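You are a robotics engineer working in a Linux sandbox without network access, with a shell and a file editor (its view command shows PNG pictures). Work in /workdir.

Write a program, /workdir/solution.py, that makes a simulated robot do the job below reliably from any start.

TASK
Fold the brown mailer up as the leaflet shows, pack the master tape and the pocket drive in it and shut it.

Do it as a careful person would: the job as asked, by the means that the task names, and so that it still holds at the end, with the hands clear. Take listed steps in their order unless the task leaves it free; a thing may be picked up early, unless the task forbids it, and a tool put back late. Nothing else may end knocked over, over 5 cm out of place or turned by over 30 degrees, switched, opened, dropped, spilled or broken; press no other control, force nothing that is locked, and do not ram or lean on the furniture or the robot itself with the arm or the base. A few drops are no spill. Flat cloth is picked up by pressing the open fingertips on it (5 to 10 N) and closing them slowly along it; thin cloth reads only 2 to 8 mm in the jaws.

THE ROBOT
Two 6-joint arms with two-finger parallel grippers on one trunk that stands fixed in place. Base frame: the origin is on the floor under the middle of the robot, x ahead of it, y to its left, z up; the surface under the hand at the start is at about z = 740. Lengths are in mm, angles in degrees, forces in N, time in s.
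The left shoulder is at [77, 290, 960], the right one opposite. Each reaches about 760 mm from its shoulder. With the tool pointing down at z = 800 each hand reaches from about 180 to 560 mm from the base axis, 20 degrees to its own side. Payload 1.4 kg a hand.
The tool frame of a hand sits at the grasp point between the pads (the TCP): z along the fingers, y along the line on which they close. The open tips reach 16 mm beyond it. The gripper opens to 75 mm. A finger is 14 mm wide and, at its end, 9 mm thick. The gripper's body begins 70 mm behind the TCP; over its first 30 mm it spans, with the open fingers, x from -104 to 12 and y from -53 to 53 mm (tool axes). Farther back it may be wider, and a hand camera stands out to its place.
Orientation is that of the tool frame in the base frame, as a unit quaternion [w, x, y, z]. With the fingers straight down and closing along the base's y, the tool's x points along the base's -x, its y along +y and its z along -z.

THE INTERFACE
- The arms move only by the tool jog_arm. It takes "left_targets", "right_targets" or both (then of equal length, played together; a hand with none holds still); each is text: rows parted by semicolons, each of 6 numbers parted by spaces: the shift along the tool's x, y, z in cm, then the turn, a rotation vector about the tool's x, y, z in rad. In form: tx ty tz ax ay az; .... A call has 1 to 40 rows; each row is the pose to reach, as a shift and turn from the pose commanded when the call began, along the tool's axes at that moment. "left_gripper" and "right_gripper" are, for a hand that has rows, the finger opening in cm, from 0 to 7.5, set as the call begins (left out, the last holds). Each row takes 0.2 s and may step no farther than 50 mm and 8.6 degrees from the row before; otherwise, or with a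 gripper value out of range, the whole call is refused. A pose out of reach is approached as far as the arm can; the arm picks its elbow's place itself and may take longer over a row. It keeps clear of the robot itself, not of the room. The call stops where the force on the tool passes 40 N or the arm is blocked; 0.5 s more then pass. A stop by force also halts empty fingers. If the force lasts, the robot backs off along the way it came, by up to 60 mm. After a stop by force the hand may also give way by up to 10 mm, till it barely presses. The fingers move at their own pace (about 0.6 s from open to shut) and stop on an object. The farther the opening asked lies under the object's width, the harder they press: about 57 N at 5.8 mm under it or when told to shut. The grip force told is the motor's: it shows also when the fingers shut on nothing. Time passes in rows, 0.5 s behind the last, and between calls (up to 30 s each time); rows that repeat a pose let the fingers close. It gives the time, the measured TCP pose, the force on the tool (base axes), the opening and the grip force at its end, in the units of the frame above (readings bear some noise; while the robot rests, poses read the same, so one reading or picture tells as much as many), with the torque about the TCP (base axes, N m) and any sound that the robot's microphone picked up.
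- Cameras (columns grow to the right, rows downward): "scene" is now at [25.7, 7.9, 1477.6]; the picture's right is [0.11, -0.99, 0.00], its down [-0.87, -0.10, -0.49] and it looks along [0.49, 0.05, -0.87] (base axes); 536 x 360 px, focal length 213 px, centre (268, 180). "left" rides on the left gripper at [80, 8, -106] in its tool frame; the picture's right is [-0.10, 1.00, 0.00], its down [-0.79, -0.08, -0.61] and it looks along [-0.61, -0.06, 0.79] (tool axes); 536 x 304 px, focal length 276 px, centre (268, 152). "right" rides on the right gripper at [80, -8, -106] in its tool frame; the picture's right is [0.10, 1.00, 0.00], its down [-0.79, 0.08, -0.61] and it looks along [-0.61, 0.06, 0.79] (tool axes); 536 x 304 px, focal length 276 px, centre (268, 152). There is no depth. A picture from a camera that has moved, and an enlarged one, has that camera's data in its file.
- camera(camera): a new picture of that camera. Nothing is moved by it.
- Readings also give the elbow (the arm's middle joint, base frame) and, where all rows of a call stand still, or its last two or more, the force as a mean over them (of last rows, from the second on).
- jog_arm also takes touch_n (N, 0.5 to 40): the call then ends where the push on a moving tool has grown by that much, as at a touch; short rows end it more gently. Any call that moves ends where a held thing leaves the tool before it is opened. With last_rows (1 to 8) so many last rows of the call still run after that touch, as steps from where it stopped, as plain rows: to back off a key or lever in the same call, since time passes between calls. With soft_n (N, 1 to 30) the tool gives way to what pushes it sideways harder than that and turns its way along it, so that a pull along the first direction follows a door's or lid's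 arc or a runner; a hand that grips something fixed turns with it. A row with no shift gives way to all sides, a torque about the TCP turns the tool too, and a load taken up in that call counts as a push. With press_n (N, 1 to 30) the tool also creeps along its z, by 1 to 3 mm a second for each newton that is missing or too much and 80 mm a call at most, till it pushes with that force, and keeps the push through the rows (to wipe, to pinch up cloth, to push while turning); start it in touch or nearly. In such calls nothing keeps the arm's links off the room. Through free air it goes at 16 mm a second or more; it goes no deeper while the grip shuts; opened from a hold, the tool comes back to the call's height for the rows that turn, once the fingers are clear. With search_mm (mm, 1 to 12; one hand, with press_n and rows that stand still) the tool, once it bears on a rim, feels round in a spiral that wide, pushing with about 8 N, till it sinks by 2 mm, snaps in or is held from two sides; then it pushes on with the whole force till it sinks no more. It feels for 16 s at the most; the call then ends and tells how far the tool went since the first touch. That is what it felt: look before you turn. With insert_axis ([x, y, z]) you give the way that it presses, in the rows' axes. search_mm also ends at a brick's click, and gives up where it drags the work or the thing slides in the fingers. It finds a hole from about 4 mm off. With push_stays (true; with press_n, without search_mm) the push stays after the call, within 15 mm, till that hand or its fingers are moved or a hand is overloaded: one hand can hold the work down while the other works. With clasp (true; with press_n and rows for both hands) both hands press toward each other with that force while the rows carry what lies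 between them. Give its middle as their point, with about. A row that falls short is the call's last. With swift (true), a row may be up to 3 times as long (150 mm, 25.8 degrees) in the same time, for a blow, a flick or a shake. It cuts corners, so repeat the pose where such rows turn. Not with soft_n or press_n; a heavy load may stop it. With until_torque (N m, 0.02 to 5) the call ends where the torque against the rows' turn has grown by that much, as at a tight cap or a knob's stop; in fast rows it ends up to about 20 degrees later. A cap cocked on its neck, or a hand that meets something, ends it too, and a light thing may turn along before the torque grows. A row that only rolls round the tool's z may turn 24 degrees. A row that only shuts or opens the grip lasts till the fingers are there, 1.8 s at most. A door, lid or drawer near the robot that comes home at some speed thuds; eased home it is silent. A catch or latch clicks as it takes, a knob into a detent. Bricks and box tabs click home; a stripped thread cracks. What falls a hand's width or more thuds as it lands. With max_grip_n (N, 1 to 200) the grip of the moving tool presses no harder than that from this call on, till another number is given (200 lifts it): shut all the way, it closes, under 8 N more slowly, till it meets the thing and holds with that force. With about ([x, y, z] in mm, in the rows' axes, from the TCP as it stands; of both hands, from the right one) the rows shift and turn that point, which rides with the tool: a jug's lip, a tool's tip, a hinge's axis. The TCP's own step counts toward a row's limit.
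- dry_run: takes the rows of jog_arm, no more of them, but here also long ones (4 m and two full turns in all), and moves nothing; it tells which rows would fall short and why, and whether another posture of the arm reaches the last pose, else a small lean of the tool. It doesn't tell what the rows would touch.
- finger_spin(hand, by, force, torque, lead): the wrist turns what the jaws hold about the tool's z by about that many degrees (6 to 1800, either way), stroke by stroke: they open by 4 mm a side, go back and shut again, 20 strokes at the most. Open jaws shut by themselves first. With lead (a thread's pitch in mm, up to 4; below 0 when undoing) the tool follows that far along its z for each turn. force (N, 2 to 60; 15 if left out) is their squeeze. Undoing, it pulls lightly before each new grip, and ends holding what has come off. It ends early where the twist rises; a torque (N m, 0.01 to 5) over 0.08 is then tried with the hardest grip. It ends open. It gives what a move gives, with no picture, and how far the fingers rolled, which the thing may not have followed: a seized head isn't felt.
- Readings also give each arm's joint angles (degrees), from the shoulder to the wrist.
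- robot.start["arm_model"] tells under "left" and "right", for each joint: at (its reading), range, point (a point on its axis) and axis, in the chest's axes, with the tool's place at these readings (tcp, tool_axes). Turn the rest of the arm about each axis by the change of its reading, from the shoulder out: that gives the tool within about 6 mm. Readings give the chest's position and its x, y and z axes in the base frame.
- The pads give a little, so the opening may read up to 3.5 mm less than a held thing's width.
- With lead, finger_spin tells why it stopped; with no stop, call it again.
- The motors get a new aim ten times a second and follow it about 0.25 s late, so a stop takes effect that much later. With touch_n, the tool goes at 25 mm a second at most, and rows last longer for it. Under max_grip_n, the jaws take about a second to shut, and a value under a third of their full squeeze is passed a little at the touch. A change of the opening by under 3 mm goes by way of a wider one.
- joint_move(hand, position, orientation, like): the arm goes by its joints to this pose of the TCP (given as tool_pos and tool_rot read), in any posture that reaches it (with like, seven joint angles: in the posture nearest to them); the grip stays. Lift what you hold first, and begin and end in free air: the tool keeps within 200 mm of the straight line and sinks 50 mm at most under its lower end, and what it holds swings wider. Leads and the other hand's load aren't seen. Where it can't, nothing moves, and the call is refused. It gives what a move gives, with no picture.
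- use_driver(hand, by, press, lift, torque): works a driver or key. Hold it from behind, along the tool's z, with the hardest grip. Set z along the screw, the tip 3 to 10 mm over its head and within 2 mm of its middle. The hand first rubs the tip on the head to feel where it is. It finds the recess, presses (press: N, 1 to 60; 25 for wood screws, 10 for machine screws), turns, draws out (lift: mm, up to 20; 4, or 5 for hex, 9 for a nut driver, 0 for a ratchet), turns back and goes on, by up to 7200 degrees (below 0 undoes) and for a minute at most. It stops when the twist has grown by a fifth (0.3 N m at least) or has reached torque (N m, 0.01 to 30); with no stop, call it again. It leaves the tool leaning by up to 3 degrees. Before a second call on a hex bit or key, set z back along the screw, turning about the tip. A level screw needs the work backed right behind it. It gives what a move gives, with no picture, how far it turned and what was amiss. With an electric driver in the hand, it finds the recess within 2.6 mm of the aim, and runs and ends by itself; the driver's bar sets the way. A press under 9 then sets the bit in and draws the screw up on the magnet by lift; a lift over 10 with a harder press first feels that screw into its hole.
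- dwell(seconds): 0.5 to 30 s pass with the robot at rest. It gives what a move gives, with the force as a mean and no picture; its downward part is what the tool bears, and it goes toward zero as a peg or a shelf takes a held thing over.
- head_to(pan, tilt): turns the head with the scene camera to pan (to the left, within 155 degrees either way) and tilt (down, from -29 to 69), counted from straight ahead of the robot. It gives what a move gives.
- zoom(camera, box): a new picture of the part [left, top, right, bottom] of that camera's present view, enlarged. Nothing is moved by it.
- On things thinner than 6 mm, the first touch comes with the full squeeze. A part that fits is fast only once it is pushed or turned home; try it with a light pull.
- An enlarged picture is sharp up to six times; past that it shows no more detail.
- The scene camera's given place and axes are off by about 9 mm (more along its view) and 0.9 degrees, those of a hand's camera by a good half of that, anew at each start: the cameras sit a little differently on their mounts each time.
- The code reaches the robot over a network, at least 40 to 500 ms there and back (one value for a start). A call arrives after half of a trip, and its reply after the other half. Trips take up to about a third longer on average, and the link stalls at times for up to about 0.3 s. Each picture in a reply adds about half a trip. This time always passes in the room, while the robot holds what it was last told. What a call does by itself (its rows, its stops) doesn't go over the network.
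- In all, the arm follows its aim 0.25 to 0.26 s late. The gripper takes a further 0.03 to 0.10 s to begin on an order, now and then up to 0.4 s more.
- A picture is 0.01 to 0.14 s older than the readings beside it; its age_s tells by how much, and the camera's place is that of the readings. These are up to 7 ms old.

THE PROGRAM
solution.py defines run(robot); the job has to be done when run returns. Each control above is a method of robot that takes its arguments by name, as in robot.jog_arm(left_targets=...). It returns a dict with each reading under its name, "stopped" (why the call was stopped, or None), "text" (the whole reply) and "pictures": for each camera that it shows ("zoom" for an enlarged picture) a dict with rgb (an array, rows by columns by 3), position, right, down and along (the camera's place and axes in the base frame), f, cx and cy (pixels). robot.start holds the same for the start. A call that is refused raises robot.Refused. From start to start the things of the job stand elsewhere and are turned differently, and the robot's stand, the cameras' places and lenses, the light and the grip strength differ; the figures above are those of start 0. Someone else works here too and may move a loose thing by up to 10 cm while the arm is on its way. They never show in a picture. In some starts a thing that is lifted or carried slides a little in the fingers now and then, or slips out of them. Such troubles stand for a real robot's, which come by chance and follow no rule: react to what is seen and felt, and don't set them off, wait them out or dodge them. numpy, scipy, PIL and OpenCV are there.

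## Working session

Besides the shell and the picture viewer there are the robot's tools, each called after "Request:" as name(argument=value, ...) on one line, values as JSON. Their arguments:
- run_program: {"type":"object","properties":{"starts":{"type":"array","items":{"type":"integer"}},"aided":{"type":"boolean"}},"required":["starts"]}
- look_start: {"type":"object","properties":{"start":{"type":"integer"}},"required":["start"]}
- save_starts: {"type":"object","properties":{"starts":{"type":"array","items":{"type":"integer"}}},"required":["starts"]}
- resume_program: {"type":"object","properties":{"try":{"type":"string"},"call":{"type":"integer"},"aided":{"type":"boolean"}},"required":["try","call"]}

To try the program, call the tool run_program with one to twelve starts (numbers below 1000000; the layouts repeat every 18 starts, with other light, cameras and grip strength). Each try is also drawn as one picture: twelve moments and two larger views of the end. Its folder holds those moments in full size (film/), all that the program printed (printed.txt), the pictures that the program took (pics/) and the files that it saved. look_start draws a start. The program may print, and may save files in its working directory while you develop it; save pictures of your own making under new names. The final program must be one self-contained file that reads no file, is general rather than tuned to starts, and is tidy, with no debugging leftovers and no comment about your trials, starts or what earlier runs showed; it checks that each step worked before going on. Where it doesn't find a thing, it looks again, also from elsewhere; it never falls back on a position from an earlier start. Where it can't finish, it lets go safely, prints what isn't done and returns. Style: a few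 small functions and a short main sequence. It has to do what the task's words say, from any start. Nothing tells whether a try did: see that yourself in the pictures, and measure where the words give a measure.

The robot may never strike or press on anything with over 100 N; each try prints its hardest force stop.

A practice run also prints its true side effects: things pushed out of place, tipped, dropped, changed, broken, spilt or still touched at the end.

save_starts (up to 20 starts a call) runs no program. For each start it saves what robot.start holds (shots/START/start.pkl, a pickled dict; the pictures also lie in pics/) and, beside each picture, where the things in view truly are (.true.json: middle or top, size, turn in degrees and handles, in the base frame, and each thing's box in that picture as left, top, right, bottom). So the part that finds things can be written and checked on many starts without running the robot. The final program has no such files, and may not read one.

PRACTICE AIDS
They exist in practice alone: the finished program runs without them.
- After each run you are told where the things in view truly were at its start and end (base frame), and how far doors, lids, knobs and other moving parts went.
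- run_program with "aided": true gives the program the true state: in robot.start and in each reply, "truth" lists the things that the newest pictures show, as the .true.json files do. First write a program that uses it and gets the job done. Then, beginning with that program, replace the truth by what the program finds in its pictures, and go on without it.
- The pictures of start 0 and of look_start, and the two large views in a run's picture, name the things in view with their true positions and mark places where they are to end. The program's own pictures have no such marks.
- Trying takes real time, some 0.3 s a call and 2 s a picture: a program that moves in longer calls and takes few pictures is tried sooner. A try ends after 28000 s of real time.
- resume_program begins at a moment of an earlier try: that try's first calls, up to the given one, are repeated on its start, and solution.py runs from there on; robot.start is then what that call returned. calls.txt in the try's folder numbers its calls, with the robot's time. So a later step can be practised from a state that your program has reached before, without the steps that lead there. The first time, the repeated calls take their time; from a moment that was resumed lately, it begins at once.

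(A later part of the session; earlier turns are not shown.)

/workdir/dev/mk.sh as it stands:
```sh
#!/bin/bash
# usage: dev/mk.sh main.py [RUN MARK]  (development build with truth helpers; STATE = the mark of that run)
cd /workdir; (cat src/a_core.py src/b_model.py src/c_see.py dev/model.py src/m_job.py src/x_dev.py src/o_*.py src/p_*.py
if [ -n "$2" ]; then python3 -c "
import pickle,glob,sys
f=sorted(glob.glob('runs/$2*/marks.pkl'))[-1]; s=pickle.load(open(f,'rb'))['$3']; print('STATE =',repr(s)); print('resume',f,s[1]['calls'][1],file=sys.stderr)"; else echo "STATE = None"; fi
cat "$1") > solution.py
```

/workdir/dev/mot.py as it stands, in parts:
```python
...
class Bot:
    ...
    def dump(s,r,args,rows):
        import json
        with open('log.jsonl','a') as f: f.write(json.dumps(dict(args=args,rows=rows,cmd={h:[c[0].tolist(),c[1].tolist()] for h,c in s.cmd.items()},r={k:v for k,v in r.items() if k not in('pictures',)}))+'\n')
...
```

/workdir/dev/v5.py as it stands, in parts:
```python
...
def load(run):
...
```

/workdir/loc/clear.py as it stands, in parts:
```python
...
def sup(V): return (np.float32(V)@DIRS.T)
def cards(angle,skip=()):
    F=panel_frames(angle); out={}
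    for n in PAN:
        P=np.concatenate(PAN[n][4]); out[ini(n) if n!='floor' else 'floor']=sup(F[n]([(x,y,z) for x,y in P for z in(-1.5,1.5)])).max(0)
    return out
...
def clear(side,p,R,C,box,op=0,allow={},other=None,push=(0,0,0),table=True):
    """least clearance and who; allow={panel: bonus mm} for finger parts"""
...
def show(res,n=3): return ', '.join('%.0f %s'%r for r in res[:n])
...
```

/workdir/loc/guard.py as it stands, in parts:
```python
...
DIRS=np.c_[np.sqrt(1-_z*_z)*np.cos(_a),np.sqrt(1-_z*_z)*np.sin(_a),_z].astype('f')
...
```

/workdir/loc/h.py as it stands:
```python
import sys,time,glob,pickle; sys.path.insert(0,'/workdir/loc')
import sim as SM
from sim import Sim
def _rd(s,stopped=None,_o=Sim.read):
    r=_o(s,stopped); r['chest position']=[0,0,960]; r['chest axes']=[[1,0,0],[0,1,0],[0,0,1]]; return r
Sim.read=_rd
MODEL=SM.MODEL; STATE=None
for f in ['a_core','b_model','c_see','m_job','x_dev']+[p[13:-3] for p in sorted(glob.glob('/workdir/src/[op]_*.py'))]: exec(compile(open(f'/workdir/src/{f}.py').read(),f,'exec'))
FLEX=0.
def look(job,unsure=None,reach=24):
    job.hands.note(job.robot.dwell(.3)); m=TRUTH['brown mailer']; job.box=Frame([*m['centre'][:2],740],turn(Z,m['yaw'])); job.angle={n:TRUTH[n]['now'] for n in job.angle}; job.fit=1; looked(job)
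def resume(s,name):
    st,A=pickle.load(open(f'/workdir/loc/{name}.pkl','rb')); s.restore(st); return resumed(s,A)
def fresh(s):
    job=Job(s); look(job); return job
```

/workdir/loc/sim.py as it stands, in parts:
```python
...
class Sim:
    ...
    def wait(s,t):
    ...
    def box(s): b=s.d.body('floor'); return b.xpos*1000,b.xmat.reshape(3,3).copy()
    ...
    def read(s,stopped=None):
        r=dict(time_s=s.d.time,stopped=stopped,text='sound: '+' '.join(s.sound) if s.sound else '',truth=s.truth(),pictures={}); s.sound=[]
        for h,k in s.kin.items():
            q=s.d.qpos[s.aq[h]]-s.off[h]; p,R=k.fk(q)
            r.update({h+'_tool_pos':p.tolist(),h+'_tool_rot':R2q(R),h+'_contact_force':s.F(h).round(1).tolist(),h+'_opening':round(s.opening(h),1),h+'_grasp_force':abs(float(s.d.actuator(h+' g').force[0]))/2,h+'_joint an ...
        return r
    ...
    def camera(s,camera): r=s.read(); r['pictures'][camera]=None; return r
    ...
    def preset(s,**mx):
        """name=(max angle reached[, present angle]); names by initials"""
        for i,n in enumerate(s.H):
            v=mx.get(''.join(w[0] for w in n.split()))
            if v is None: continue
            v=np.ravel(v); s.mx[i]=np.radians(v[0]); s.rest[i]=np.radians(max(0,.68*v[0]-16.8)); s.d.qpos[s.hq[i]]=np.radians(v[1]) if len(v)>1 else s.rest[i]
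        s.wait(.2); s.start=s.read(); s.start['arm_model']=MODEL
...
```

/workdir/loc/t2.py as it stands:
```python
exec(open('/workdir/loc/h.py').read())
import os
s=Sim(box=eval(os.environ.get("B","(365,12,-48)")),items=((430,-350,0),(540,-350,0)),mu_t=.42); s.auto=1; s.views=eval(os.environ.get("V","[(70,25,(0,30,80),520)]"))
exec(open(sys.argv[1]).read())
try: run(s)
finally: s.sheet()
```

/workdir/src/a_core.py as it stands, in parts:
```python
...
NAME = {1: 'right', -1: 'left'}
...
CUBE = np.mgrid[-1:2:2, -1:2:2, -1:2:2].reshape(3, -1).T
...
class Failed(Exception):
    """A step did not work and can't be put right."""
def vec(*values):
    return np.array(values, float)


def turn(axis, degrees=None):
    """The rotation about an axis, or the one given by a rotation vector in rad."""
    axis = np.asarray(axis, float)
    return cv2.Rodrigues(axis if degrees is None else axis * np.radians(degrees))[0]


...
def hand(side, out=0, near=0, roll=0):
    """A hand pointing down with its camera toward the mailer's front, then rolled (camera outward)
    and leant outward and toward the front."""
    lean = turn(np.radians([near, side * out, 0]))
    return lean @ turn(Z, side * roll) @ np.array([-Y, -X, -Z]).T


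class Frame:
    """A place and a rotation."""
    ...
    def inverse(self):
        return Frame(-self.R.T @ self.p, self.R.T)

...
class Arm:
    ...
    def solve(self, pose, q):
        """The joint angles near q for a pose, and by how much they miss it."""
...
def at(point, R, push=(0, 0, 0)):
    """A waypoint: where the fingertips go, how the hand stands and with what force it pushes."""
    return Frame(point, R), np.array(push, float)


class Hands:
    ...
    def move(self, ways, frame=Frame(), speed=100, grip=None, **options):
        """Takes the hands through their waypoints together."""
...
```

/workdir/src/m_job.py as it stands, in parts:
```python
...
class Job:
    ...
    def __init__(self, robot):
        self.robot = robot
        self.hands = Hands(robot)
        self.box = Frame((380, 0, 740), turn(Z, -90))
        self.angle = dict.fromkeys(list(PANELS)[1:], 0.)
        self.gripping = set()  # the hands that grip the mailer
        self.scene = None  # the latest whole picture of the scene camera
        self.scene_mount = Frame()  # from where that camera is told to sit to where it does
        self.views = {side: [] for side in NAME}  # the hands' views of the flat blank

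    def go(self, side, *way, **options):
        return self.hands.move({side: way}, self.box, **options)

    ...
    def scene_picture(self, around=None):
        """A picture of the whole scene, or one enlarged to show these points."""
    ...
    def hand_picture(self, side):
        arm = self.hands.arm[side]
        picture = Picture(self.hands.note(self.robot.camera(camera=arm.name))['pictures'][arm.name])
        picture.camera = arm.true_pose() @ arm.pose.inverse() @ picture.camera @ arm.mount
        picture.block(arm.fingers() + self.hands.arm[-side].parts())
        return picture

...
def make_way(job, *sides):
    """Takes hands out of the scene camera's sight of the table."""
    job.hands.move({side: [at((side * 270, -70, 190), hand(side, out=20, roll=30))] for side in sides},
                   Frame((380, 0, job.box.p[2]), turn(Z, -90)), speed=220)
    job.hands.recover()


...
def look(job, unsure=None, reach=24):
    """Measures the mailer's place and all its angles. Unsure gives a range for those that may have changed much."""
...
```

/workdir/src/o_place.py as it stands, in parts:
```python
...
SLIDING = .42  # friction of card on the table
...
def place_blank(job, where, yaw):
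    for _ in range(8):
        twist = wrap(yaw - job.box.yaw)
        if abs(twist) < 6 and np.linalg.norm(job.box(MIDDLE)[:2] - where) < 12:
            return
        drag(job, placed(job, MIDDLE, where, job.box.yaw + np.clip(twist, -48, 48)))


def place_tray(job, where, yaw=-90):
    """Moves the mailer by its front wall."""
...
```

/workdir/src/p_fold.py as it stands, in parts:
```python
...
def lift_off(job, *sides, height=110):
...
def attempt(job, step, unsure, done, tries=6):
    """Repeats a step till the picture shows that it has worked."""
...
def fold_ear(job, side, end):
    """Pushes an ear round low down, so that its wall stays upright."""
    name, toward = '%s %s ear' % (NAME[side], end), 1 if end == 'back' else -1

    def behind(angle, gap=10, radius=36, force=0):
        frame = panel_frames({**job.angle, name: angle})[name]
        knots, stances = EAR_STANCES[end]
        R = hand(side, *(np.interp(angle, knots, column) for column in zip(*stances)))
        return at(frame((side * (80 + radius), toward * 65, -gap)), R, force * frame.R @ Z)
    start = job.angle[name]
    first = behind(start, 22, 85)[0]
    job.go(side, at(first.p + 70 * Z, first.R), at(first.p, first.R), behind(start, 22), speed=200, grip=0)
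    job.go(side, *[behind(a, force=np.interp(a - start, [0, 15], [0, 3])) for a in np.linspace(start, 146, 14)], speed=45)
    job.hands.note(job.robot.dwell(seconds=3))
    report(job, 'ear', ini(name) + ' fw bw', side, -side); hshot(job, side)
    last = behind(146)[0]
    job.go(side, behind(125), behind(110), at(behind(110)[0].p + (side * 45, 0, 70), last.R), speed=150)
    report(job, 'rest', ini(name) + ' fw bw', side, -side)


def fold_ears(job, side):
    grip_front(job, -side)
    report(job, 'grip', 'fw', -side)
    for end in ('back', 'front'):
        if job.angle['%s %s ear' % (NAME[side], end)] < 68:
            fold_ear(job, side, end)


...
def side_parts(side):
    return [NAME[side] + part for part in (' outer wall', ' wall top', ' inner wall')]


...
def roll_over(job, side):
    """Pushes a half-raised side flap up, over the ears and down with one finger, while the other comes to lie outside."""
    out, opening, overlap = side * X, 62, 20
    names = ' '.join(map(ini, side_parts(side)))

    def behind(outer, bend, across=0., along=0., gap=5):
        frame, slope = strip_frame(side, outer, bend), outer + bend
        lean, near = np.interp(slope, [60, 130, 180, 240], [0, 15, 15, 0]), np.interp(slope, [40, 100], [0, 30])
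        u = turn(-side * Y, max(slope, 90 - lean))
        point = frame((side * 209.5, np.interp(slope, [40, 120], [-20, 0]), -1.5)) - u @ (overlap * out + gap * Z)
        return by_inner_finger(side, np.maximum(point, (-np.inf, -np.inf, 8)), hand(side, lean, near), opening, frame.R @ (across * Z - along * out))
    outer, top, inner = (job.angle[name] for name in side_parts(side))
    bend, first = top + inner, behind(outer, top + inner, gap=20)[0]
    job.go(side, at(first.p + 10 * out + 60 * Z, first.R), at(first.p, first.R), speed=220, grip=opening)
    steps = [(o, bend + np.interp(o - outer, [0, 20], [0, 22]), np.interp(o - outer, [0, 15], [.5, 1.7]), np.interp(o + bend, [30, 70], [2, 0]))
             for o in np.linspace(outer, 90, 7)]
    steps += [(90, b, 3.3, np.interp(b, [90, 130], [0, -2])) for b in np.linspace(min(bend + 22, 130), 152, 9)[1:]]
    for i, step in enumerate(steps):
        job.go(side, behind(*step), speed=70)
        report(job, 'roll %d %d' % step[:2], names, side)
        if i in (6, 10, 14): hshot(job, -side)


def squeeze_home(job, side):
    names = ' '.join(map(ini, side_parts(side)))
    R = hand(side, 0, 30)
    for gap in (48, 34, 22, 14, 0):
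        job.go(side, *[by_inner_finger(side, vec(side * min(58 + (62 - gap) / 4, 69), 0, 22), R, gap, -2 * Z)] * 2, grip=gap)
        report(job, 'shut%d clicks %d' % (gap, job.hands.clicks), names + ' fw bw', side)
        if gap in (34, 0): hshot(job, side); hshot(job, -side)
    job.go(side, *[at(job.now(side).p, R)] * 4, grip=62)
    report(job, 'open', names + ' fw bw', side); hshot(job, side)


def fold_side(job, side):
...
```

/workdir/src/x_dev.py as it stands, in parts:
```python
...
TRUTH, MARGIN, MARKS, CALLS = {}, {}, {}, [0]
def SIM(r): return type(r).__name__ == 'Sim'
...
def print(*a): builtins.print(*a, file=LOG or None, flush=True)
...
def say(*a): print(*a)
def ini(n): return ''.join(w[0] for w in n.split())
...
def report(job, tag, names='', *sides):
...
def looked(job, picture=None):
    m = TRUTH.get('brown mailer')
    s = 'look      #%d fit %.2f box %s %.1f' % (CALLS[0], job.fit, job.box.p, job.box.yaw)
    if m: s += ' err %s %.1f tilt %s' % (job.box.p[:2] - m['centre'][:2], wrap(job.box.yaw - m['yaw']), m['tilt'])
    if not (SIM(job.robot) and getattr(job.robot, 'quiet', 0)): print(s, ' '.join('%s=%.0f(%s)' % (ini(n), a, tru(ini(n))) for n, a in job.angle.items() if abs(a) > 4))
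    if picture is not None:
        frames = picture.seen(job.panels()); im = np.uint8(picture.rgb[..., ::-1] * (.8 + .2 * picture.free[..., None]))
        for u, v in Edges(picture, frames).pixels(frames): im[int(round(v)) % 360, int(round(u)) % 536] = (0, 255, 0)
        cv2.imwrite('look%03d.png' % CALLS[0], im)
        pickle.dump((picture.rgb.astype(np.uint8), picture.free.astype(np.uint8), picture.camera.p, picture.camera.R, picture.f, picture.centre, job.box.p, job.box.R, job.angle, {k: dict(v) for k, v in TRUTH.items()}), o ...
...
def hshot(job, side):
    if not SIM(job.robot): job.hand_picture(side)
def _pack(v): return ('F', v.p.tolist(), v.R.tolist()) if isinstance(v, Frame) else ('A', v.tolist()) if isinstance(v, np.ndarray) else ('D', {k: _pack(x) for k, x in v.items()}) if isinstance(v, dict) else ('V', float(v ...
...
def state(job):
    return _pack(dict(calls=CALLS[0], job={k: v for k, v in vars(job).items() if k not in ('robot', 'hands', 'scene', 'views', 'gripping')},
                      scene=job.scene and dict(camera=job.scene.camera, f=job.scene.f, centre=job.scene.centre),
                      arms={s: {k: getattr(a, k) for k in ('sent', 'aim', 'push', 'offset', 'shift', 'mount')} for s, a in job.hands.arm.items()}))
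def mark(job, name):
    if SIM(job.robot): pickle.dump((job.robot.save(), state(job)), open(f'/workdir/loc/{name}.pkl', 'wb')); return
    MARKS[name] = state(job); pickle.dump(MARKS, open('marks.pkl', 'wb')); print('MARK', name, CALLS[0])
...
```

```bash
cd /workdir; cat loc/clear.py loc/c1.py; ls loc
```

```text
"""Clearance of a hand pose to the mailer's panels, the table, the plate and the other arm."""
exec(open('/workdir/loc/h.py').read())
from sim import finger,handv,PAN,cylv,Kin
from guard import DIRS,gdist
_s=Sim(); JOB=Job(_s); KIN=_s.kin
def sup(V): return (np.float32(V)@DIRS.T)
def cards(angle,skip=()):
    F=panel_frames(angle); out={}
    for n in PAN:
        P=np.concatenate(PAN[n][4]); out[ini(n) if n!='floor' else 'floor']=sup(F[n]([(x,y,z) for x,y in P for z in(-1.5,1.5)])).max(0)
    return out
def hand_parts(side,p,R,op=0):
    T=Frame(p,R)@Frame(-TIP*Z); parts={}
    for f in(1,-1):
        for i,V in enumerate(finger(f)): parts['f%d%s'%(i,'+-'[f<0])]=T(V+[0,f*op/2,0])
    for nm,V in zip(('body','motor','camera','stalk'),handv(-side)): parts[nm]=T(V)
    return parts
def ik(side,p,R,box,push=(0,0,0)):
    a=JOB.hands.arm[side]; q0=np.radians([25,50,55,75,60*(-1 if 0 else 1),0]); 
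    q,miss=a.solve(box@Frame(p,R),a.q); tr=a.forward(q)[1][:3].T@(box.R@vec(*push))/1000/STIFFNESS
    m=np.degrees(np.minimum(q-a.limits[0],a.limits[1]-q)).min()
    return q,(m if miss<1 else -miss),tr
def clear(side,p,R,C,box,op=0,allow={},other=None,push=(0,0,0),table=True):
    """least clearance and who; allow={panel: bonus mm} for finger parts"""
    parts=hand_parts(side,p,R,op); q,m,tr=ik(side,p,R,box,push); res=[(m*2,'ik')]
    J=box.inverse()(JOB.hands.arm[side].links(q)[1]); ax=JOB.hands.arm[side].links(q)[2]@box.R
    parts['j4']=cylv(J[3]-ax[3]*70,J[3]+ax[3]*70,30); parts['j5']=cylv(J[4],J[4]-ax[4]*55*np.sign(ax[4]@(J[5]-J[4])),32); parts['fore']=cylv(J[2],J[3],36)
    plate=sup(box.inverse()(SHOULDER_PLATE)).max(0); names=list(C); M=np.array([C[n] for n in names])
    for k,V in parts.items():
        lo=sup(V).min(0); D=(lo[None]-M).max(1)
        for n,d in zip(names,D): res.append((d+(allow.get(n,0) if k[0]=='f' and k!='fore' else 0)+(allow.get(n+'0',0) if k[:2]=='f0' else 0),k+'/'+n))
        if k[0]!='f' or k[1]!='0': res.append((V[:,2].min(),k+'/table'))
        if k[0]!='f' or k=='fore': res.append(((lo-plate).max(),k+'/plate'))
    if other is not None:
        g=gdist(KIN,*((other,q+tr) if side>0 else (q+tr,other))); res.append((g[0]-15,'guard '+g[1]))
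    res.sort(); return res
def best(side,p,C,box,outs,nears,rolls,n=3,**k):
    L=[(clear(side,p,hand(side,o,ne,r),C,box,**k)[:2],(o,ne,r)) for o in outs for ne in nears for r in rolls]
    L.sort(key=lambda x:-x[0][0][0]); return '; '.join('%s %.0f %s'%(s,c[0][0],c[0][1]) for c,s in L[:n])
def show(res,n=3): return ', '.join('%.0f %s'%r for r in res[:n])
BOX=Frame((375,0,740),turn(Z,-90))
exec(open('/workdir/loc/clear.py').read())
base={'front wall':83,'back wall':85,'left front ear':75,'left back ear':75}
others=[]
for p,st in(((60,30,20),(45,28,-30)),((60,-30,15),(45,8,80))):
    q,m,tr=ik(1,vec(*p),hand(1,*st),BOX,(-3,0,0)); others.append(q+tr)
C=cards(base); L=[]
for x in(-20,-30,-40):
 for y in(-14,-8):
  for o in(5,15,22,30,38):
   for psi in(-8,0,8,16,25,35):
    R=turn(Z,psi)@hand(-1,out=o,roll=90)
    r=min((clear(-1,vec(x,y,6),R,C,BOX,op=40,allow={'floor':30,'fw':8,'bw':8,'lfe':8,'lbe':8,'low':30},other=q,push=(0,0,-18)) for q in others),key=lambda r:r[0][0])
    L.append((r[0][0],(x,y,o,psi),show(r,4)))
for l in sorted(L,reverse=True)[:6]: print(l[1:])
back.pkl
back1.pkl
c1.py
clear.py
earsleft.pkl
earsright.pkl
front.pkl
g1.py
g2.py
guard.py
h.py
held.pkl
one.pkl
sim.py
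square.pkl
t0.py
t1.py
t2.py
tmp.pkl
two.pkl
```

```bash
cd /workdir; cat loc/h.py; cat > dev/top.py <<'EOF'
import cv2,numpy as np,json,sys,pickle
def top(im,c,z=740,k=3):
    g=np.mgrid[950:50:-k,650:-650:-k].transpose(1,2,0); P=np.insert(g.astype(float),2,z,axis=2)-c['position']
    d=P@np.array(c['along']); u=c['cx']-.5+c['f']*(P@np.array(c['right']))/d; v=c['cy']-.5+c['f']*(P@np.array(c['down']))/d
    o=cv2.remap(im,np.float32(u),np.float32(v),cv2.INTER_LINEAR)
    for x in range(100,950,100): o[(950-x)//k,::4]=(0,255,255) if x==400 else (255,255,255)
    for y in range(-600,650,100): o[::4,(650-y)//k]=(0,255,255) if y==0 else (255,255,255)
    return o
if __name__=='__main__':
    ims=[]
    for s in eval(sys.argv[1]):
        st=pickle.load(open(f'shots/{s}/start.pkl','rb')); c=st['pictures']['scene']
        o=top(np.ascontiguousarray(c['rgb'][...,::-1]),c); cv2.putText(o,str(s),(5,25),0,.9,(0,0,255),2); ims.append(o)
    cv2.imwrite('pics/s.png',np.vstack([np.hstack(ims[i:i+4]) for i in range(0,len(ims),4)]))
EOF
python3 dev/top.py "[1,3,4,5,6,7,8,9,12,13,15,16]"
```

```text
import sys,time,glob,pickle; sys.path.insert(0,'/workdir/loc')
import sim as SM
from sim import Sim
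def _rd(s,stopped=None,_o=Sim.read):
    r=_o(s,stopped); r['chest position']=[0,0,960]; r['chest axes']=[[1,0,0],[0,1,0],[0,0,1]]; return r
Sim.read=_rd
MODEL=SM.MODEL; STATE=None
for f in ['a_core','b_model','c_see','m_job','x_dev']+[p[13:-3] for p in sorted(glob.glob('/workdir/src/[op]_*.py'))]: exec(compile(open(f'/workdir/src/{f}.py').read(),f,'exec'))
FLEX=0.
def look(job,unsure=None,reach=24):
    job.hands.note(job.robot.dwell(.3)); m=TRUTH['brown mailer']; job.box=Frame([*m['centre'][:2],740],turn(Z,m['yaw'])); job.angle={n:TRUTH[n]['now'] for n in job.angle}; job.fit=1; looked(job)
def resume(s,name):
    st,A=pickle.load(open(f'/workdir/loc/{name}.pkl','rb')); s.restore(st); return resumed(s,A)
def fresh(s):
    job=Job(s); look(job); return job
```

View /workdir/pics/s.png

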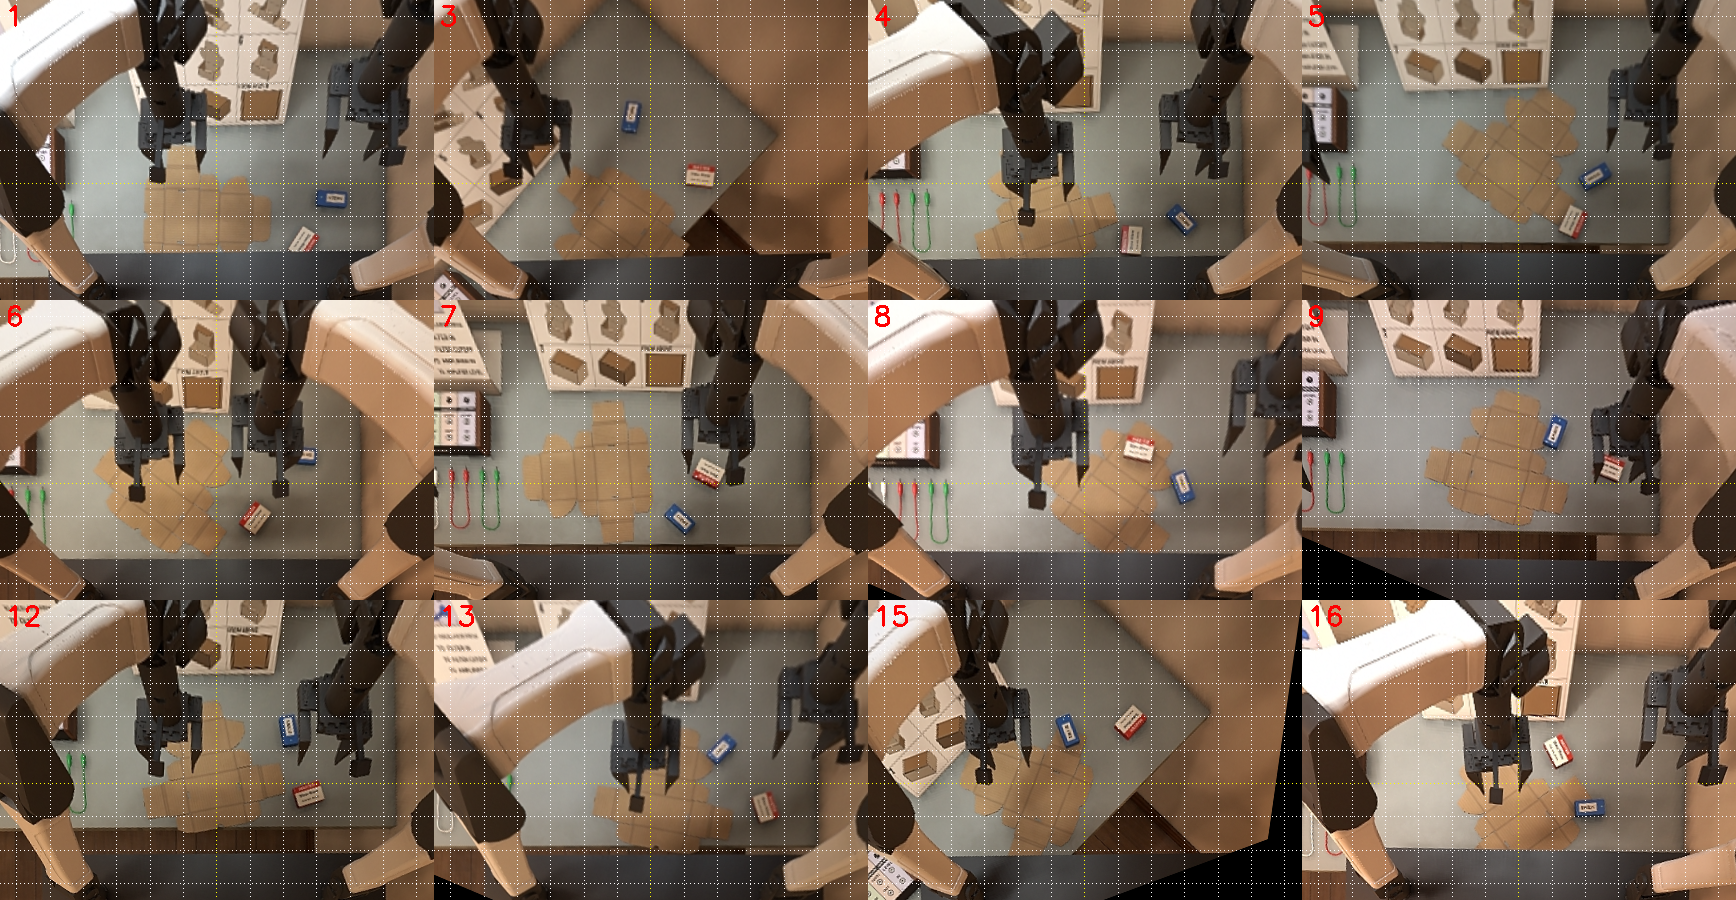

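```bash
cd /workdir; python3 - <<'EOF'
import json,glob,numpy as np,cv2
ims=[]
for s in range(18):
  for cam in ('right','scene'):
    t=json.load(open(f'shots/{s}/pics/000_{cam}.true.json')); im=cv2.imread(f'shots/{s}/pics/000_{cam}.png')
    for x in (t if isinstance(t,list) else t['things']):
        if x['name'] in('master tape','pocket drive'):
            if s==0 and cam=='right': print(x)
            b=np.array(x['box']); c=((b[:2]+b[2:])/2).astype(int); r=int(max(b[2]-b[0],b[3]-b[1])*.75)
            if cam=='scene' and s%3: continue
            cr=cv2.getRectSubPix(im,(2*r,2*r),tuple(map(float,c))); cr=cv2.resize(cr,(170,170),interpolation=cv2.INTER_CUBIC); cv2.putText(cr,f'{s}{cam[0]}',(2,14),0,.5,(0,255,255)); ims.append(cr)
ims+=[ims[0]*0]*(-len(ims)%9)
cv2.imwrite('pics/s.png',np.vstack([np.hstack(ims[i:i+9]) for i in range(0,len(ims),9)]))
EOF
```

```text
{'name': 'master tape', 'centre': [398.0, -150.0, 748.0], 'size': [80.0, 58.0, 17.0], 'yaw': 117.0, 'tilt': 0, 'foot_top_z': [740.0, 757.0], 'box': [203, 76, 278, 139]}
{'name': 'pocket drive', 'centre': [524.0, -165.0, 748.0], 'size': [88.0, 46.0, 16.0], 'yaw': 25.0, 'tilt': 0, 'foot_top_z': [740.0, 756.0], 'box': [202, 154, 252, 205]}Traceback (most recent call last):
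  File "<stdin>", line 9, in <module>
KeyError: 'box'
```

View /workdir/pics/s.png

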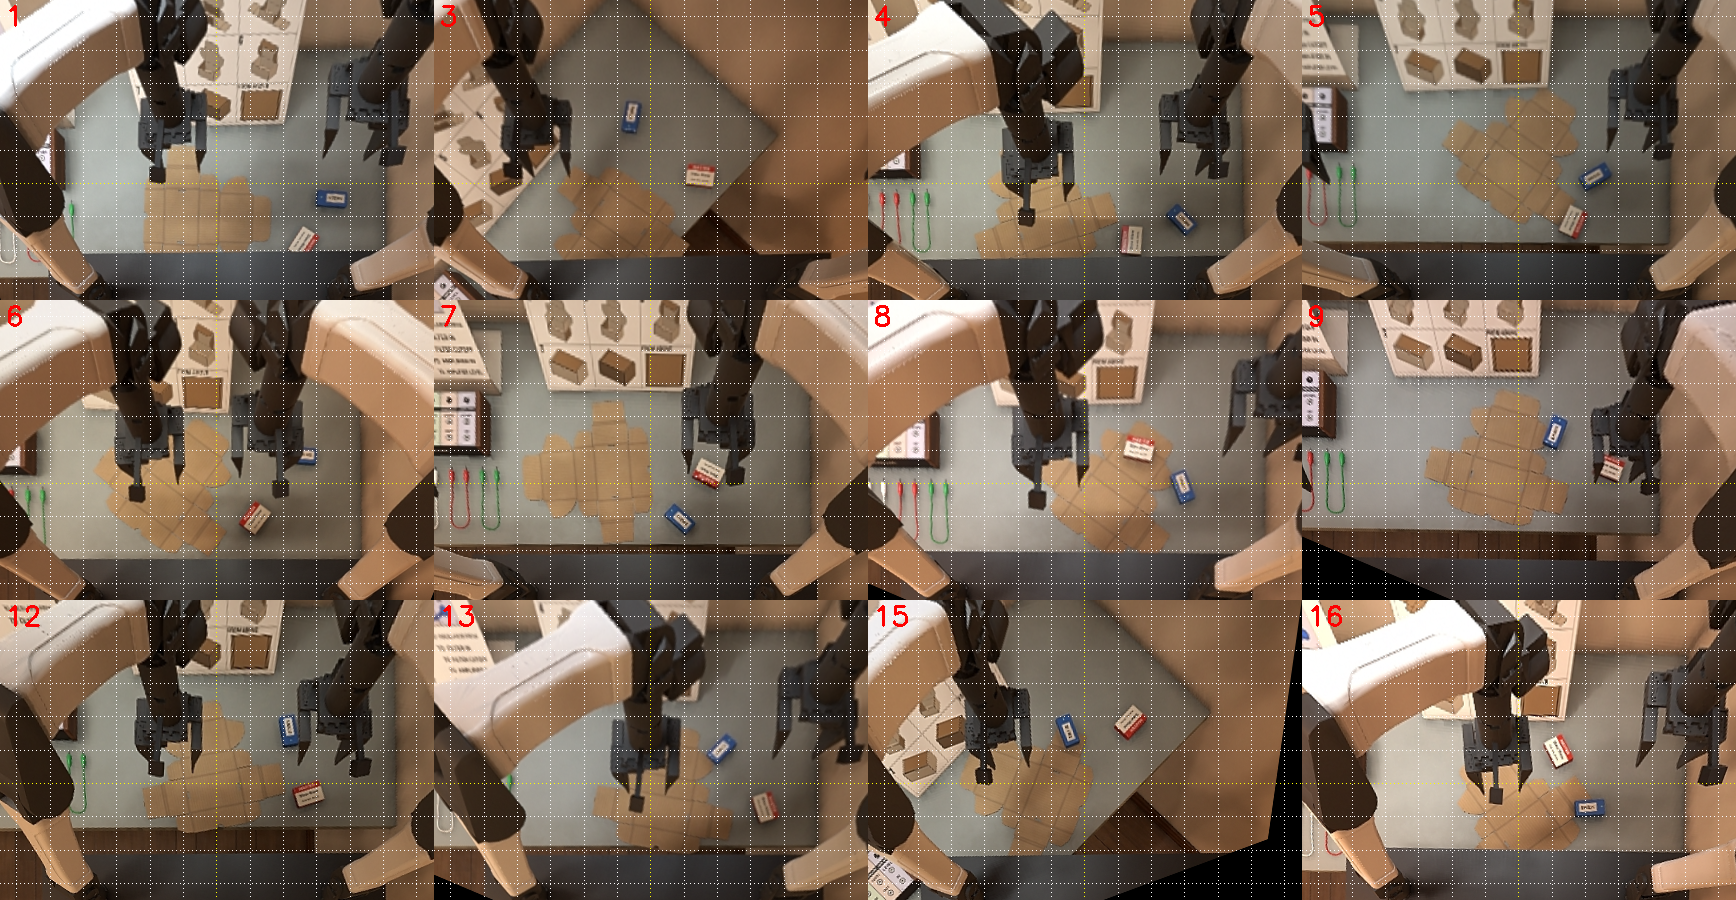

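```bash
cd /workdir
cat > src/o_items.py <<'EOF'


ITEMS = {'master tape': vec(80, 58, 17), 'pocket drive': vec(88, 46, 16)}


def from_shoulder(job, points):
    return np.asarray(points)[..., :2] - job.hands.arm[1].points[0, :2]


def reaching(job, point):
    """How the right hand stands to press on a point: it leans toward its shoulder when far, and away when near."""
    x, y = from_shoulder(job, point)
    near = np.interp(np.hypot(x, y), [150, 290, 400, 650], [-30, 0, 0, 48])
    return turn(Z, np.degrees(np.arctan2(y, x)) - 90) @ hand(1, -15, near, -90)


def slide_item(job, name, goal):
    """Presses shut fingers on an item and slides it over the table."""
    start = job.items[name](ITEMS[name] * Z)
    path = np.linspace(start, (*goal, job.box.p[2] + ITEMS[name][2]), 12)
    R, heading = reaching(job, start), (path[-1] - start) / np.linalg.norm(path[-1] - start)
    job.hands.move({1: [at(start + 70 * Z - 30 * R[:, 2], R), at(start + 16 * Z, R)]}, speed=220, grip=0)
    job.hands.move({1: [at(start, R), at(start, R, -5 * Z)]}, speed=50)
    job.hands.move({1: [at(point, reaching(job, point), 5 * (SLIDING * heading - Z)) for point in path]}, speed=110)
    report(job, 'slid ' + name, '', 1)
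    lift_off(job, 1)


def grasp_stance(job, item):
    """How the right hand can stand to grip an item across its width, or None."""
    arm = job.hands.arm[1]
    for out in (0, 12, -12, 24):
        for grasp in (item, item @ Frame(R=turn(Z, 180))):
            q, miss = arm.solve(grasp @ Frame(60 * Z, hand(1, out, 0, 90)), arm.q)
            if miss < 1 and np.minimum(q - arm.limits[0], arm.limits[1] - q).min() > .1:
                return grasp, out
    return None


def pack_item(job, name, level):
    """Grips an item across its width and lays it in the middle of the mailer at this height."""
    width, depth = ITEMS[name][1], 7
    grasp, out = grasp_stance(job, job.items[name])
    R = hand(1, out, 0, 90)
    job.hands.move({1: [at(120 * Z, R), at(90 * Z, R)]}, grasp, speed=220, grip=75)
    grasp, out = grasp_stance(job, see_item(job, name, job.hand_picture(1)))
    job.hands.move({1: [at(30 * Z, R), at(depth * Z, R)]}, grasp, speed=80)
    job.hands.move({1: [at(depth * Z, R)] * 4}, grasp, grip=0)
    report(job, 'gripped', '', 1)
    if abs(job.hands.arm[1].opening - width) > 5:
        raise Failed('the fingers missed the ' + name)
    job.hands.move({1: [at(100 * Z, R)]}, grasp, speed=120)
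    R, place = turn(X, 7) @ R, vec(0, 4, level + depth + 5)
    job.go(1, at((130, -45, 115), R), at((0, -20, 110), R), at((0, -4, 80), R), speed=150)
    hshot(job, 1)
    job.go(1, at(place, R), speed=60)
    report(job, 'lowered', 'l fw', 1)
    job.go(1, *[at(place, R)] * 2, grip=width + 6)
    hshot(job, 1)
    job.go(1, at(place + (0, -8, 60), R), at((0, -25, 120), R), speed=100)
    report(job, 'packed', 'l fw', 1)
EOF
cat >> src/x_dev.py <<'EOF'
def see_item(job, name, picture=None):
    if not SIM(job.robot) and picture is None:
        job.scene_picture()
        t = TRUTH[name]; picture = job.scene_picture(vec(*t['centre']) + CUBE * (110, 110, 0))
    t = TRUTH[name]; keep(job, picture, 'item')
    off = vec(0, 0, 0) if SIM(job.robot) else job.off
    job.items[name] = Frame(vec(*t['centre']) - ITEMS[name] * Z / 2 + off, turn(Z, t['yaw'])); say('item', name, t['centre'], t['yaw'], t['tilt'], 'old' in t)
    return job.items[name]
def keep(job, picture, tag):
    if not SIM(job.robot): pickle.dump((picture.rgb.astype(np.uint8), picture.free.astype(np.uint8), picture.camera.p, picture.camera.R, picture.f, picture.centre, job.box.p, job.box.R, job.angle, {k: dict(v) for k, v in TRUTH.items()}), open('%s%03d.pkl' % (tag, CALLS[0]), 'wb'))
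EOF
python3 - <<'EOF'
p='/workdir/src/x_dev.py'; s=open(p).read()
s=s.replace("""    if not SIM(job.robot): job.hand_picture(side)""","""    if not SIM(job.robot): keep(job, job.hand_picture(side), 'hand')""")
s=s.replace("""not in ('robot', 'hands', 'scene', 'views', 'gripping')""","""not in ('robot', 'hands', 'scene', 'views', 'gripping', 'table')""")
open(p,'w').write(s)
p='/workdir/src/m_job.py'; s=open(p).read()
s=s.replace("""        self.gripping = set()""","""        self.items = {}  # the frame under the middle of each item
        self.gripping = set()""")
open(p,'w').write(s)
p='/workdir/loc/h.py'; s=open(p).read()
s=s.replace("def resume(","Job.hand_picture=lambda job,side: None\ndef resume(")
open(p,'w').write(s)
EOF
cat > loc/c2.py <<'EOF'
exec(open('/workdir/loc/clear.py').read())
import json
B=Frame((0,0,740)); C={'x':np.full(len(DIRS),-1e4)}; C=cards({}); C={'floor':C['floor']*0+sup(np.array([[2000,0,0.]])).max(0)}
for s in range(18):
    T=json.load(open(f'/workdir/shots/{s}/pics/000_scene.true.json')); T=T if isinstance(T,list) else T['things']; o=[]
    for t in T:
        if t['name'] in ITEMS:
            p=vec(*t['centre'][:2],17); R=reaching(JOB,p)
            o.append('%s %s / %s'%(p[:2],show(clear(1,p,R,C,B)[:9][0:2],2),show(clear(1,p+70*Z-30*R[:,2],R,C,B),1)))
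    print(s,' | '.join(o))
EOF
python3 loc/c2.py
```

```text
0 [ 398. -150.] 35 f1+/table, 35 f1-/table / 52 ik | [ 524. -165.] 32 f1-/table, 34 f1+/table / 57 ik
1 [ 210. -247.] 18 camera/plate, 21 body/plate / 29 ik | [ 340. -332.] 35 f1+/table, 35 f1-/table / 50 ik
2 [ 354. -300.] 35 f1+/table, 35 f1-/table / 51 ik | [ 643. -224.] 26 f1-/table, 31 f1+/table / 64 ik
3 [ 423. -137.] 35 f1+/table, 35 f1-/table / 52 ik | [607.  62.] 22 f1-/table, 29 f1+/table / 67 ik
4 [ 237. -158.] -14 camera/plate, 10 stalk/plate / 46 ik | [ 297. -307.] 33 f1+/table, 34 f1-/table / 48 ik
5 [ 277. -155.] 17 camera/plate, 34 f1+/table / 49 ik | [ 412. -221.] 35 f1+/table, 35 f1-/table / 52 ik
6 [ 305. -124.] 29 camera/plate, 35 f1+/table / 51 ik | [ 491. -264.] 34 f1-/table, 35 f1+/table / 54 ik
7 [ 427. -185.] 35 f1+/table, 35 f1-/table / 52 ik | [292. -99.] 8 camera/plate, 33 stalk/plate / 51 ik
8 [ 487. -168.] 33 f1-/table, 34 f1+/table / 55 ik | [ 380. -296.] 35 f1+/table, 35 f1-/table / 51 ik
9 [ 460. -287.] 35 f1-/table, 35 f1+/table / 52 ik | [ 560. -127.] 29 f1-/table, 33 f1+/table / 60 ik
10 [ 344. -147.] 35 f1+/table, 35 f1-/table / 51 ik | [ 567. -172.] 30 f1-/table, 33 f1+/table / 60 ik
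11 [ 479. -209.] 34 f1-/table, 35 f1+/table / 54 ik | [ 378. -212.] 35 f1+/table, 35 f1-/table / 52 ik
12 [ 363. -278.] 35 f1+/table, 35 f1-/table / 51 ik | [ 552. -222.] 31 f1-/table, 34 f1+/table / 58 ik
13 [ 331. -332.] 34 f1+/table, 35 f1-/table / 50 ik | [ 508. -202.] 33 f1-/table, 34 f1+/table / 56 ik
14 [ 298. -122.] 21 camera/plate, 35 f1+/table / 51 ik | [ 498. -187.] 33 f1-/table, 34 f1+/table / 55 ik
15 [ 579. -128.] 28 f1-/table, 33 f1+/table / 61 ik | [557.  59.] 24 f1-/table, 30 f1+/table / 65 ik
16 [ 483. -112.] 33 f1-/table, 34 f1+/table / 56 ik | [ 316. -208.] 34 f1+/table, 35 f1-/table / 50 ik
17 [ 545. -265.] 31 f1-/table, 34 f1+/table / 57 ik | [ 508. -141.] 32 f1-/table, 34 f1+/table / 57 ik
```

```bash
cd /workdir; python3 - <<'EOF'
p='/workdir/src/o_items.py'; s=open(p).read()
s=s.replace("""    near = np.interp(np.hypot(x, y), [150, 290, 400, 650], [-30, 0, 0, 48])
    return turn(Z, np.degrees(np.arctan2(y, x)) - 90) @ hand(1, -15, near, -90)""","""    near = np.interp(np.hypot(x, y), [150, 290, 400, 650], [-25, 0, 0, 48])
    return turn(vec(y, -x, 0) / np.hypot(x, y), near) @ turn(Z, -90) @ hand(1, -15, 0, 90)""")
open(p,'w').write(s)
EOF
cat >> loc/c2.py <<'EOF'
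for p in ((340,-390),(460,-390),(300,-350),(550,-280),(630,-210)):
    p=vec(*p,17); print(p,show(clear(1,p,reaching(JOB,p),C,B)))
EOF
python3 loc/c2.py | sed -n '2,5p;8p;16p;19,30p'
cat > dev/m12.py <<'EOF'
def run(robot):
    job = resume(robot, 'earsleft'); job.items = {}
    robot.preset(bw=(135, 88), fw=(135, 88), rbe=(150, 90), lbe=(150, 90), rfe=(150, 90), lfe=(150, 90), row=(150, 90), low=(150, 90), rwt=(155, 90), lwt=(155, 90), riw=(155, 90), liw=(155, 90)); robot.wait(1); look(job); mark(job, 'tray')
    for name, goal in zip(ITEMS, ((340, -390), (460, -390))):
        see_item(job, name); slide_item(job, name, goal)
    make_way(job, 1)
    for name, level in zip(ITEMS, (3, 20)):
        see_item(job, name); pack_item(job, name, level); make_way(job, 1); look(job)
        print(job.box.inverse()(see_item(job, name).p))
    mark(job, 'packed')
EOF
V="[(80,15,(0,0,70),380,320,240)]" python3 loc/t2.py dev/m12.py
```

```text
1 [ 210. -247.] 6 body/plate, 23 f1-/table / 34 ik | [ 340. -332.] 30 f1-/table, 30 f1+/table / 72 ik
2 [ 354. -300.] 30 f1+/table, 30 f1-/table / 70 ik | [ 643. -224.] 25 f1+/table, 30 f1-/table / 91 ik
3 [ 423. -137.] 30 f1+/table, 30 f1-/table / 28 ik | [607.  62.] 25 f1+/table, 31 f1-/table / 85 ik
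4 [ 237. -158.] 17 body/plate, 26 f1-/table / 36 ik | [ 297. -307.] 30 f1-/table, 30 f1+/table / 56 ik
7 [ 427. -185.] 30 f1+/table, 30 f1-/table / 39 ik | [292. -99.] 30 f1+/table, 30 f1-/table / 42 ik
15 [ 579. -128.] 29 f1+/table, 33 f1-/table / 88 ik | [557.  59.] 28 f1+/table, 33 f1-/table / 93 ik
[ 340. -390.   17.] 30 f1+/table, 30 f1-/table, 56 ik
[ 460. -390.   17.] 30 f1+/table, 30 f1-/table, 55 f2+/table
[ 300. -350.   17.] 30 f1-/table, 31 f1+/table, 55 f2-/table
[ 550. -280.   17.] 28 f1+/table, 30 f1-/table, 50 f2+/table
[ 630. -210.   17.] 26 f1+/table, 31 f1-/table, 46 f2+/table
look      #108 fit 1.00 box [375.3   0.1 740. ] -89.5 err [0. 0.] 0.0 tilt 0 fw=78(78) bw=78(78) rfe=89(89) rbe=89(89) row=88(88) rwt=69(69) riw=83(83) lfe=89(89) lbe=89(89) low=88(88) lwt=69(69) liw=83(83)
item master tape [482.8, -289.3, 748.5] -28.4 0 False
slid master tape #111 t=221 box [375   0 742] -90/0  R [387.1 -57.8  10.1] F [ 0.6 -0.2 -2.2] op -0.0 NEAR R.f|master tape
item pocket drive [567.6, -310.3, 748.0] -29.5 0 False
slid pocket drive #115 t=229 box [375   0 742] -90/0  R [385.5  83.1  17.8] F [ 2.8 -1.3 -6.6] op -0.0 NEAR R.f|pocket drive
item master tape [392.6, -416.5, 748.5] -78.0 0 False
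item master tape [394.2, -417.0, 748.5] -78.5 0 False
gripped   #122 t=244 box [375   0 742] -90/0  R [414.9  18.3  11.2] F [ 0.1  0.1 -2.1] op 57.8 NEAR R.f|master tape R.f|pocket drive
lowered   #125 t=254 box [375   0 742] -90/0 l=1 fw=81 R [-3.9  0.8 17.8] F [ 0.4  0.9 -1.4] op 57.8 NEAR R.f|master tape
packed    #127 t=257 box [375   0 742] -90/0 l=1 fw=82 R [  1.7 -23.8 115.1] F [-0.  -0.4  2.1] op 64.0 NEAR R.f|master tape
look      #129 fit 1.00 box [375.3   0.1 740. ] -89.5 err [0. 0.] 0.0 tilt 0 fw=82(82) bw=82(82) rfe=89(89) rbe=89(89) row=89(89) rwt=80(80) riw=87(87) lfe=89(89) lbe=89(89) low=89(89) lwt=80(80) liw=87(87)
item master tape [376.8, 6.1, 751.5] 90.3 0 False
[-6.   1.6  3. ]
item pocket drive [508.6, -360.9, 748.0] -8.4 0 False
item pocket drive [508.9, -360.3, 748.0] -8.8 0 False
gripped   #132 t=266 box [375   0 742] -90/0  R [358.9 132.6  11.6] F [ 0.2 -0.  -1.5] op 45.9 NEAR R.f|pocket drive
lowered   #135 t=274 box [375   0 742] -90/0 l=1 fw=81 R [-3.9  0.6 34.3] F [ 0.4  0.9 -1.2] op 45.9 NEAR R.f|pocket drive
packed    #137 t=276 box [375   0 742] -90/0 l=1 fw=81 R [ -1.6 -21.1 118.2] F [ 0.3 -0.3  1. ] op 52.0 NEAR R.f|pocket drive
look      #139 fit 1.00 box [375.3   0.1 740. ] -89.5 err [0. 0.] 0.0 tilt 0 fw=81(81) bw=81(81) rfe=89(89) rbe=89(89) row=89(89) rwt=79(79) riw=87(87) lfe=89(89) lbe=89(89) low=89(89) lwt=79(79) liw=87(87)
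item pocket drive [376.9, 2.4, 768.1] 90.2 0 False
[-2.3  1.6 20.1]
```

```bash
cd /workdir; python3 - <<'EOF'
p='/workdir/src/o_items.py'; s=open(p).read()
s=s.replace("at(start, R, -5 * Z)","at(start, R, -7 * Z), at(start, R, -7 * Z)").replace("5 * (SLIDING * heading - Z)","7 * (SLIDING * heading - Z)")
open(p,'w').write(s)
p='/workdir/src/x_dev.py'; s=open(p).read()
s=s.replace("""    if m: s += ' err""","""    if m and 'old' not in m: job.off = vec(*(job.box.p[:2] - m['centre'][:2]), job.box.p[2] - 740)
    if m: s += ' err""")
open(p,'w').write(s)
p='/workdir/src/p_fold.py'; s=open(p).read()
s=s.replace("""    report(job, 'ear', ini(name) + ' fw bw', side, -side); hshot(job, side)""","""    report(job, 'ear', ini(name) + ' fw bw', side, -side)""")
s=s.replace("""        report(job, 'roll %d %d' % step[:2], names, side)
        if i in (6, 10, 14): hshot(job, -side)""","""        if i in (4, 6, 8, 10, 12, 14): hshot(job, -side)
        report(job, 'roll %d %d' % step[:2], names, side)""")
s=s.replace("""        report(job, 'shut%d clicks %d' % (gap, job.hands.clicks), names + ' fw bw', side)
        if gap in (34, 0): hshot(job, side); hshot(job, -side)""","""        hshot(job, side)
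        report(job, 'shut%d clicks %d' % (gap, job.hands.clicks), names + ' fw bw', side)""")
open(p,'w').write(s)
EOF
cat > dev/m10.py <<'EOF'
def run(robot):
    job = start_up(robot); job.items = {}
    for name, goal in zip(ITEMS, ((340, -400), (470, -400))):
        for _ in range(3):
            if np.linalg.norm(see_item(job, name).p[:2] - goal) < 35: break
            slide_item(job, name, goal); make_way(job, 1)
    look(job, reach=48)
    if job.angle['front wall'] < 5: place_blank(job, (390, 40), -47)
    attempt(job, raise_front, {'front wall': (0, 100)}, lambda: job.angle['front wall'] > 77); mark(job, 'front')
    attempt(job, raise_back, {'back wall': (0, 100)}, lambda: job.angle['back wall'] > 76); mark(job, 'back')
    place_tray(job, (365, 25)); mark(job, 'square')
    for side in NAME:
        ears = {'%s %s ear' % (NAME[side], end): (0, 110) for end in ('back', 'front')}
        attempt(job, lambda job: fold_ears(job, side), ears, lambda: min(job.angle[n] for n in ears) > 68, 2); mark(job, 'ears' + NAME[side])
    place_tray(job, (375, 25))
    for side in NAME:
        parts = dict.fromkeys(side_parts(side), (0, 110))
        try: attempt(job, lambda job: fold_side(job, side), parts, lambda: job.angle[side_parts(side)[0]] > 60, 3); mark(job, 'side' + NAME[side])
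        except Failed as e: print(e)
    if job.hands.clicks > 1:
      for name, level in zip(ITEMS, (3, 20)):
        see_item(job, name); pack_item(job, name, level); make_way(job, 1); look(job)
        print(job.box.inverse()(see_item(job, name).p))
    mark(job, 'packed')
EOF
dev/mk.sh dev/m10.py
```

```text
(no output)
```

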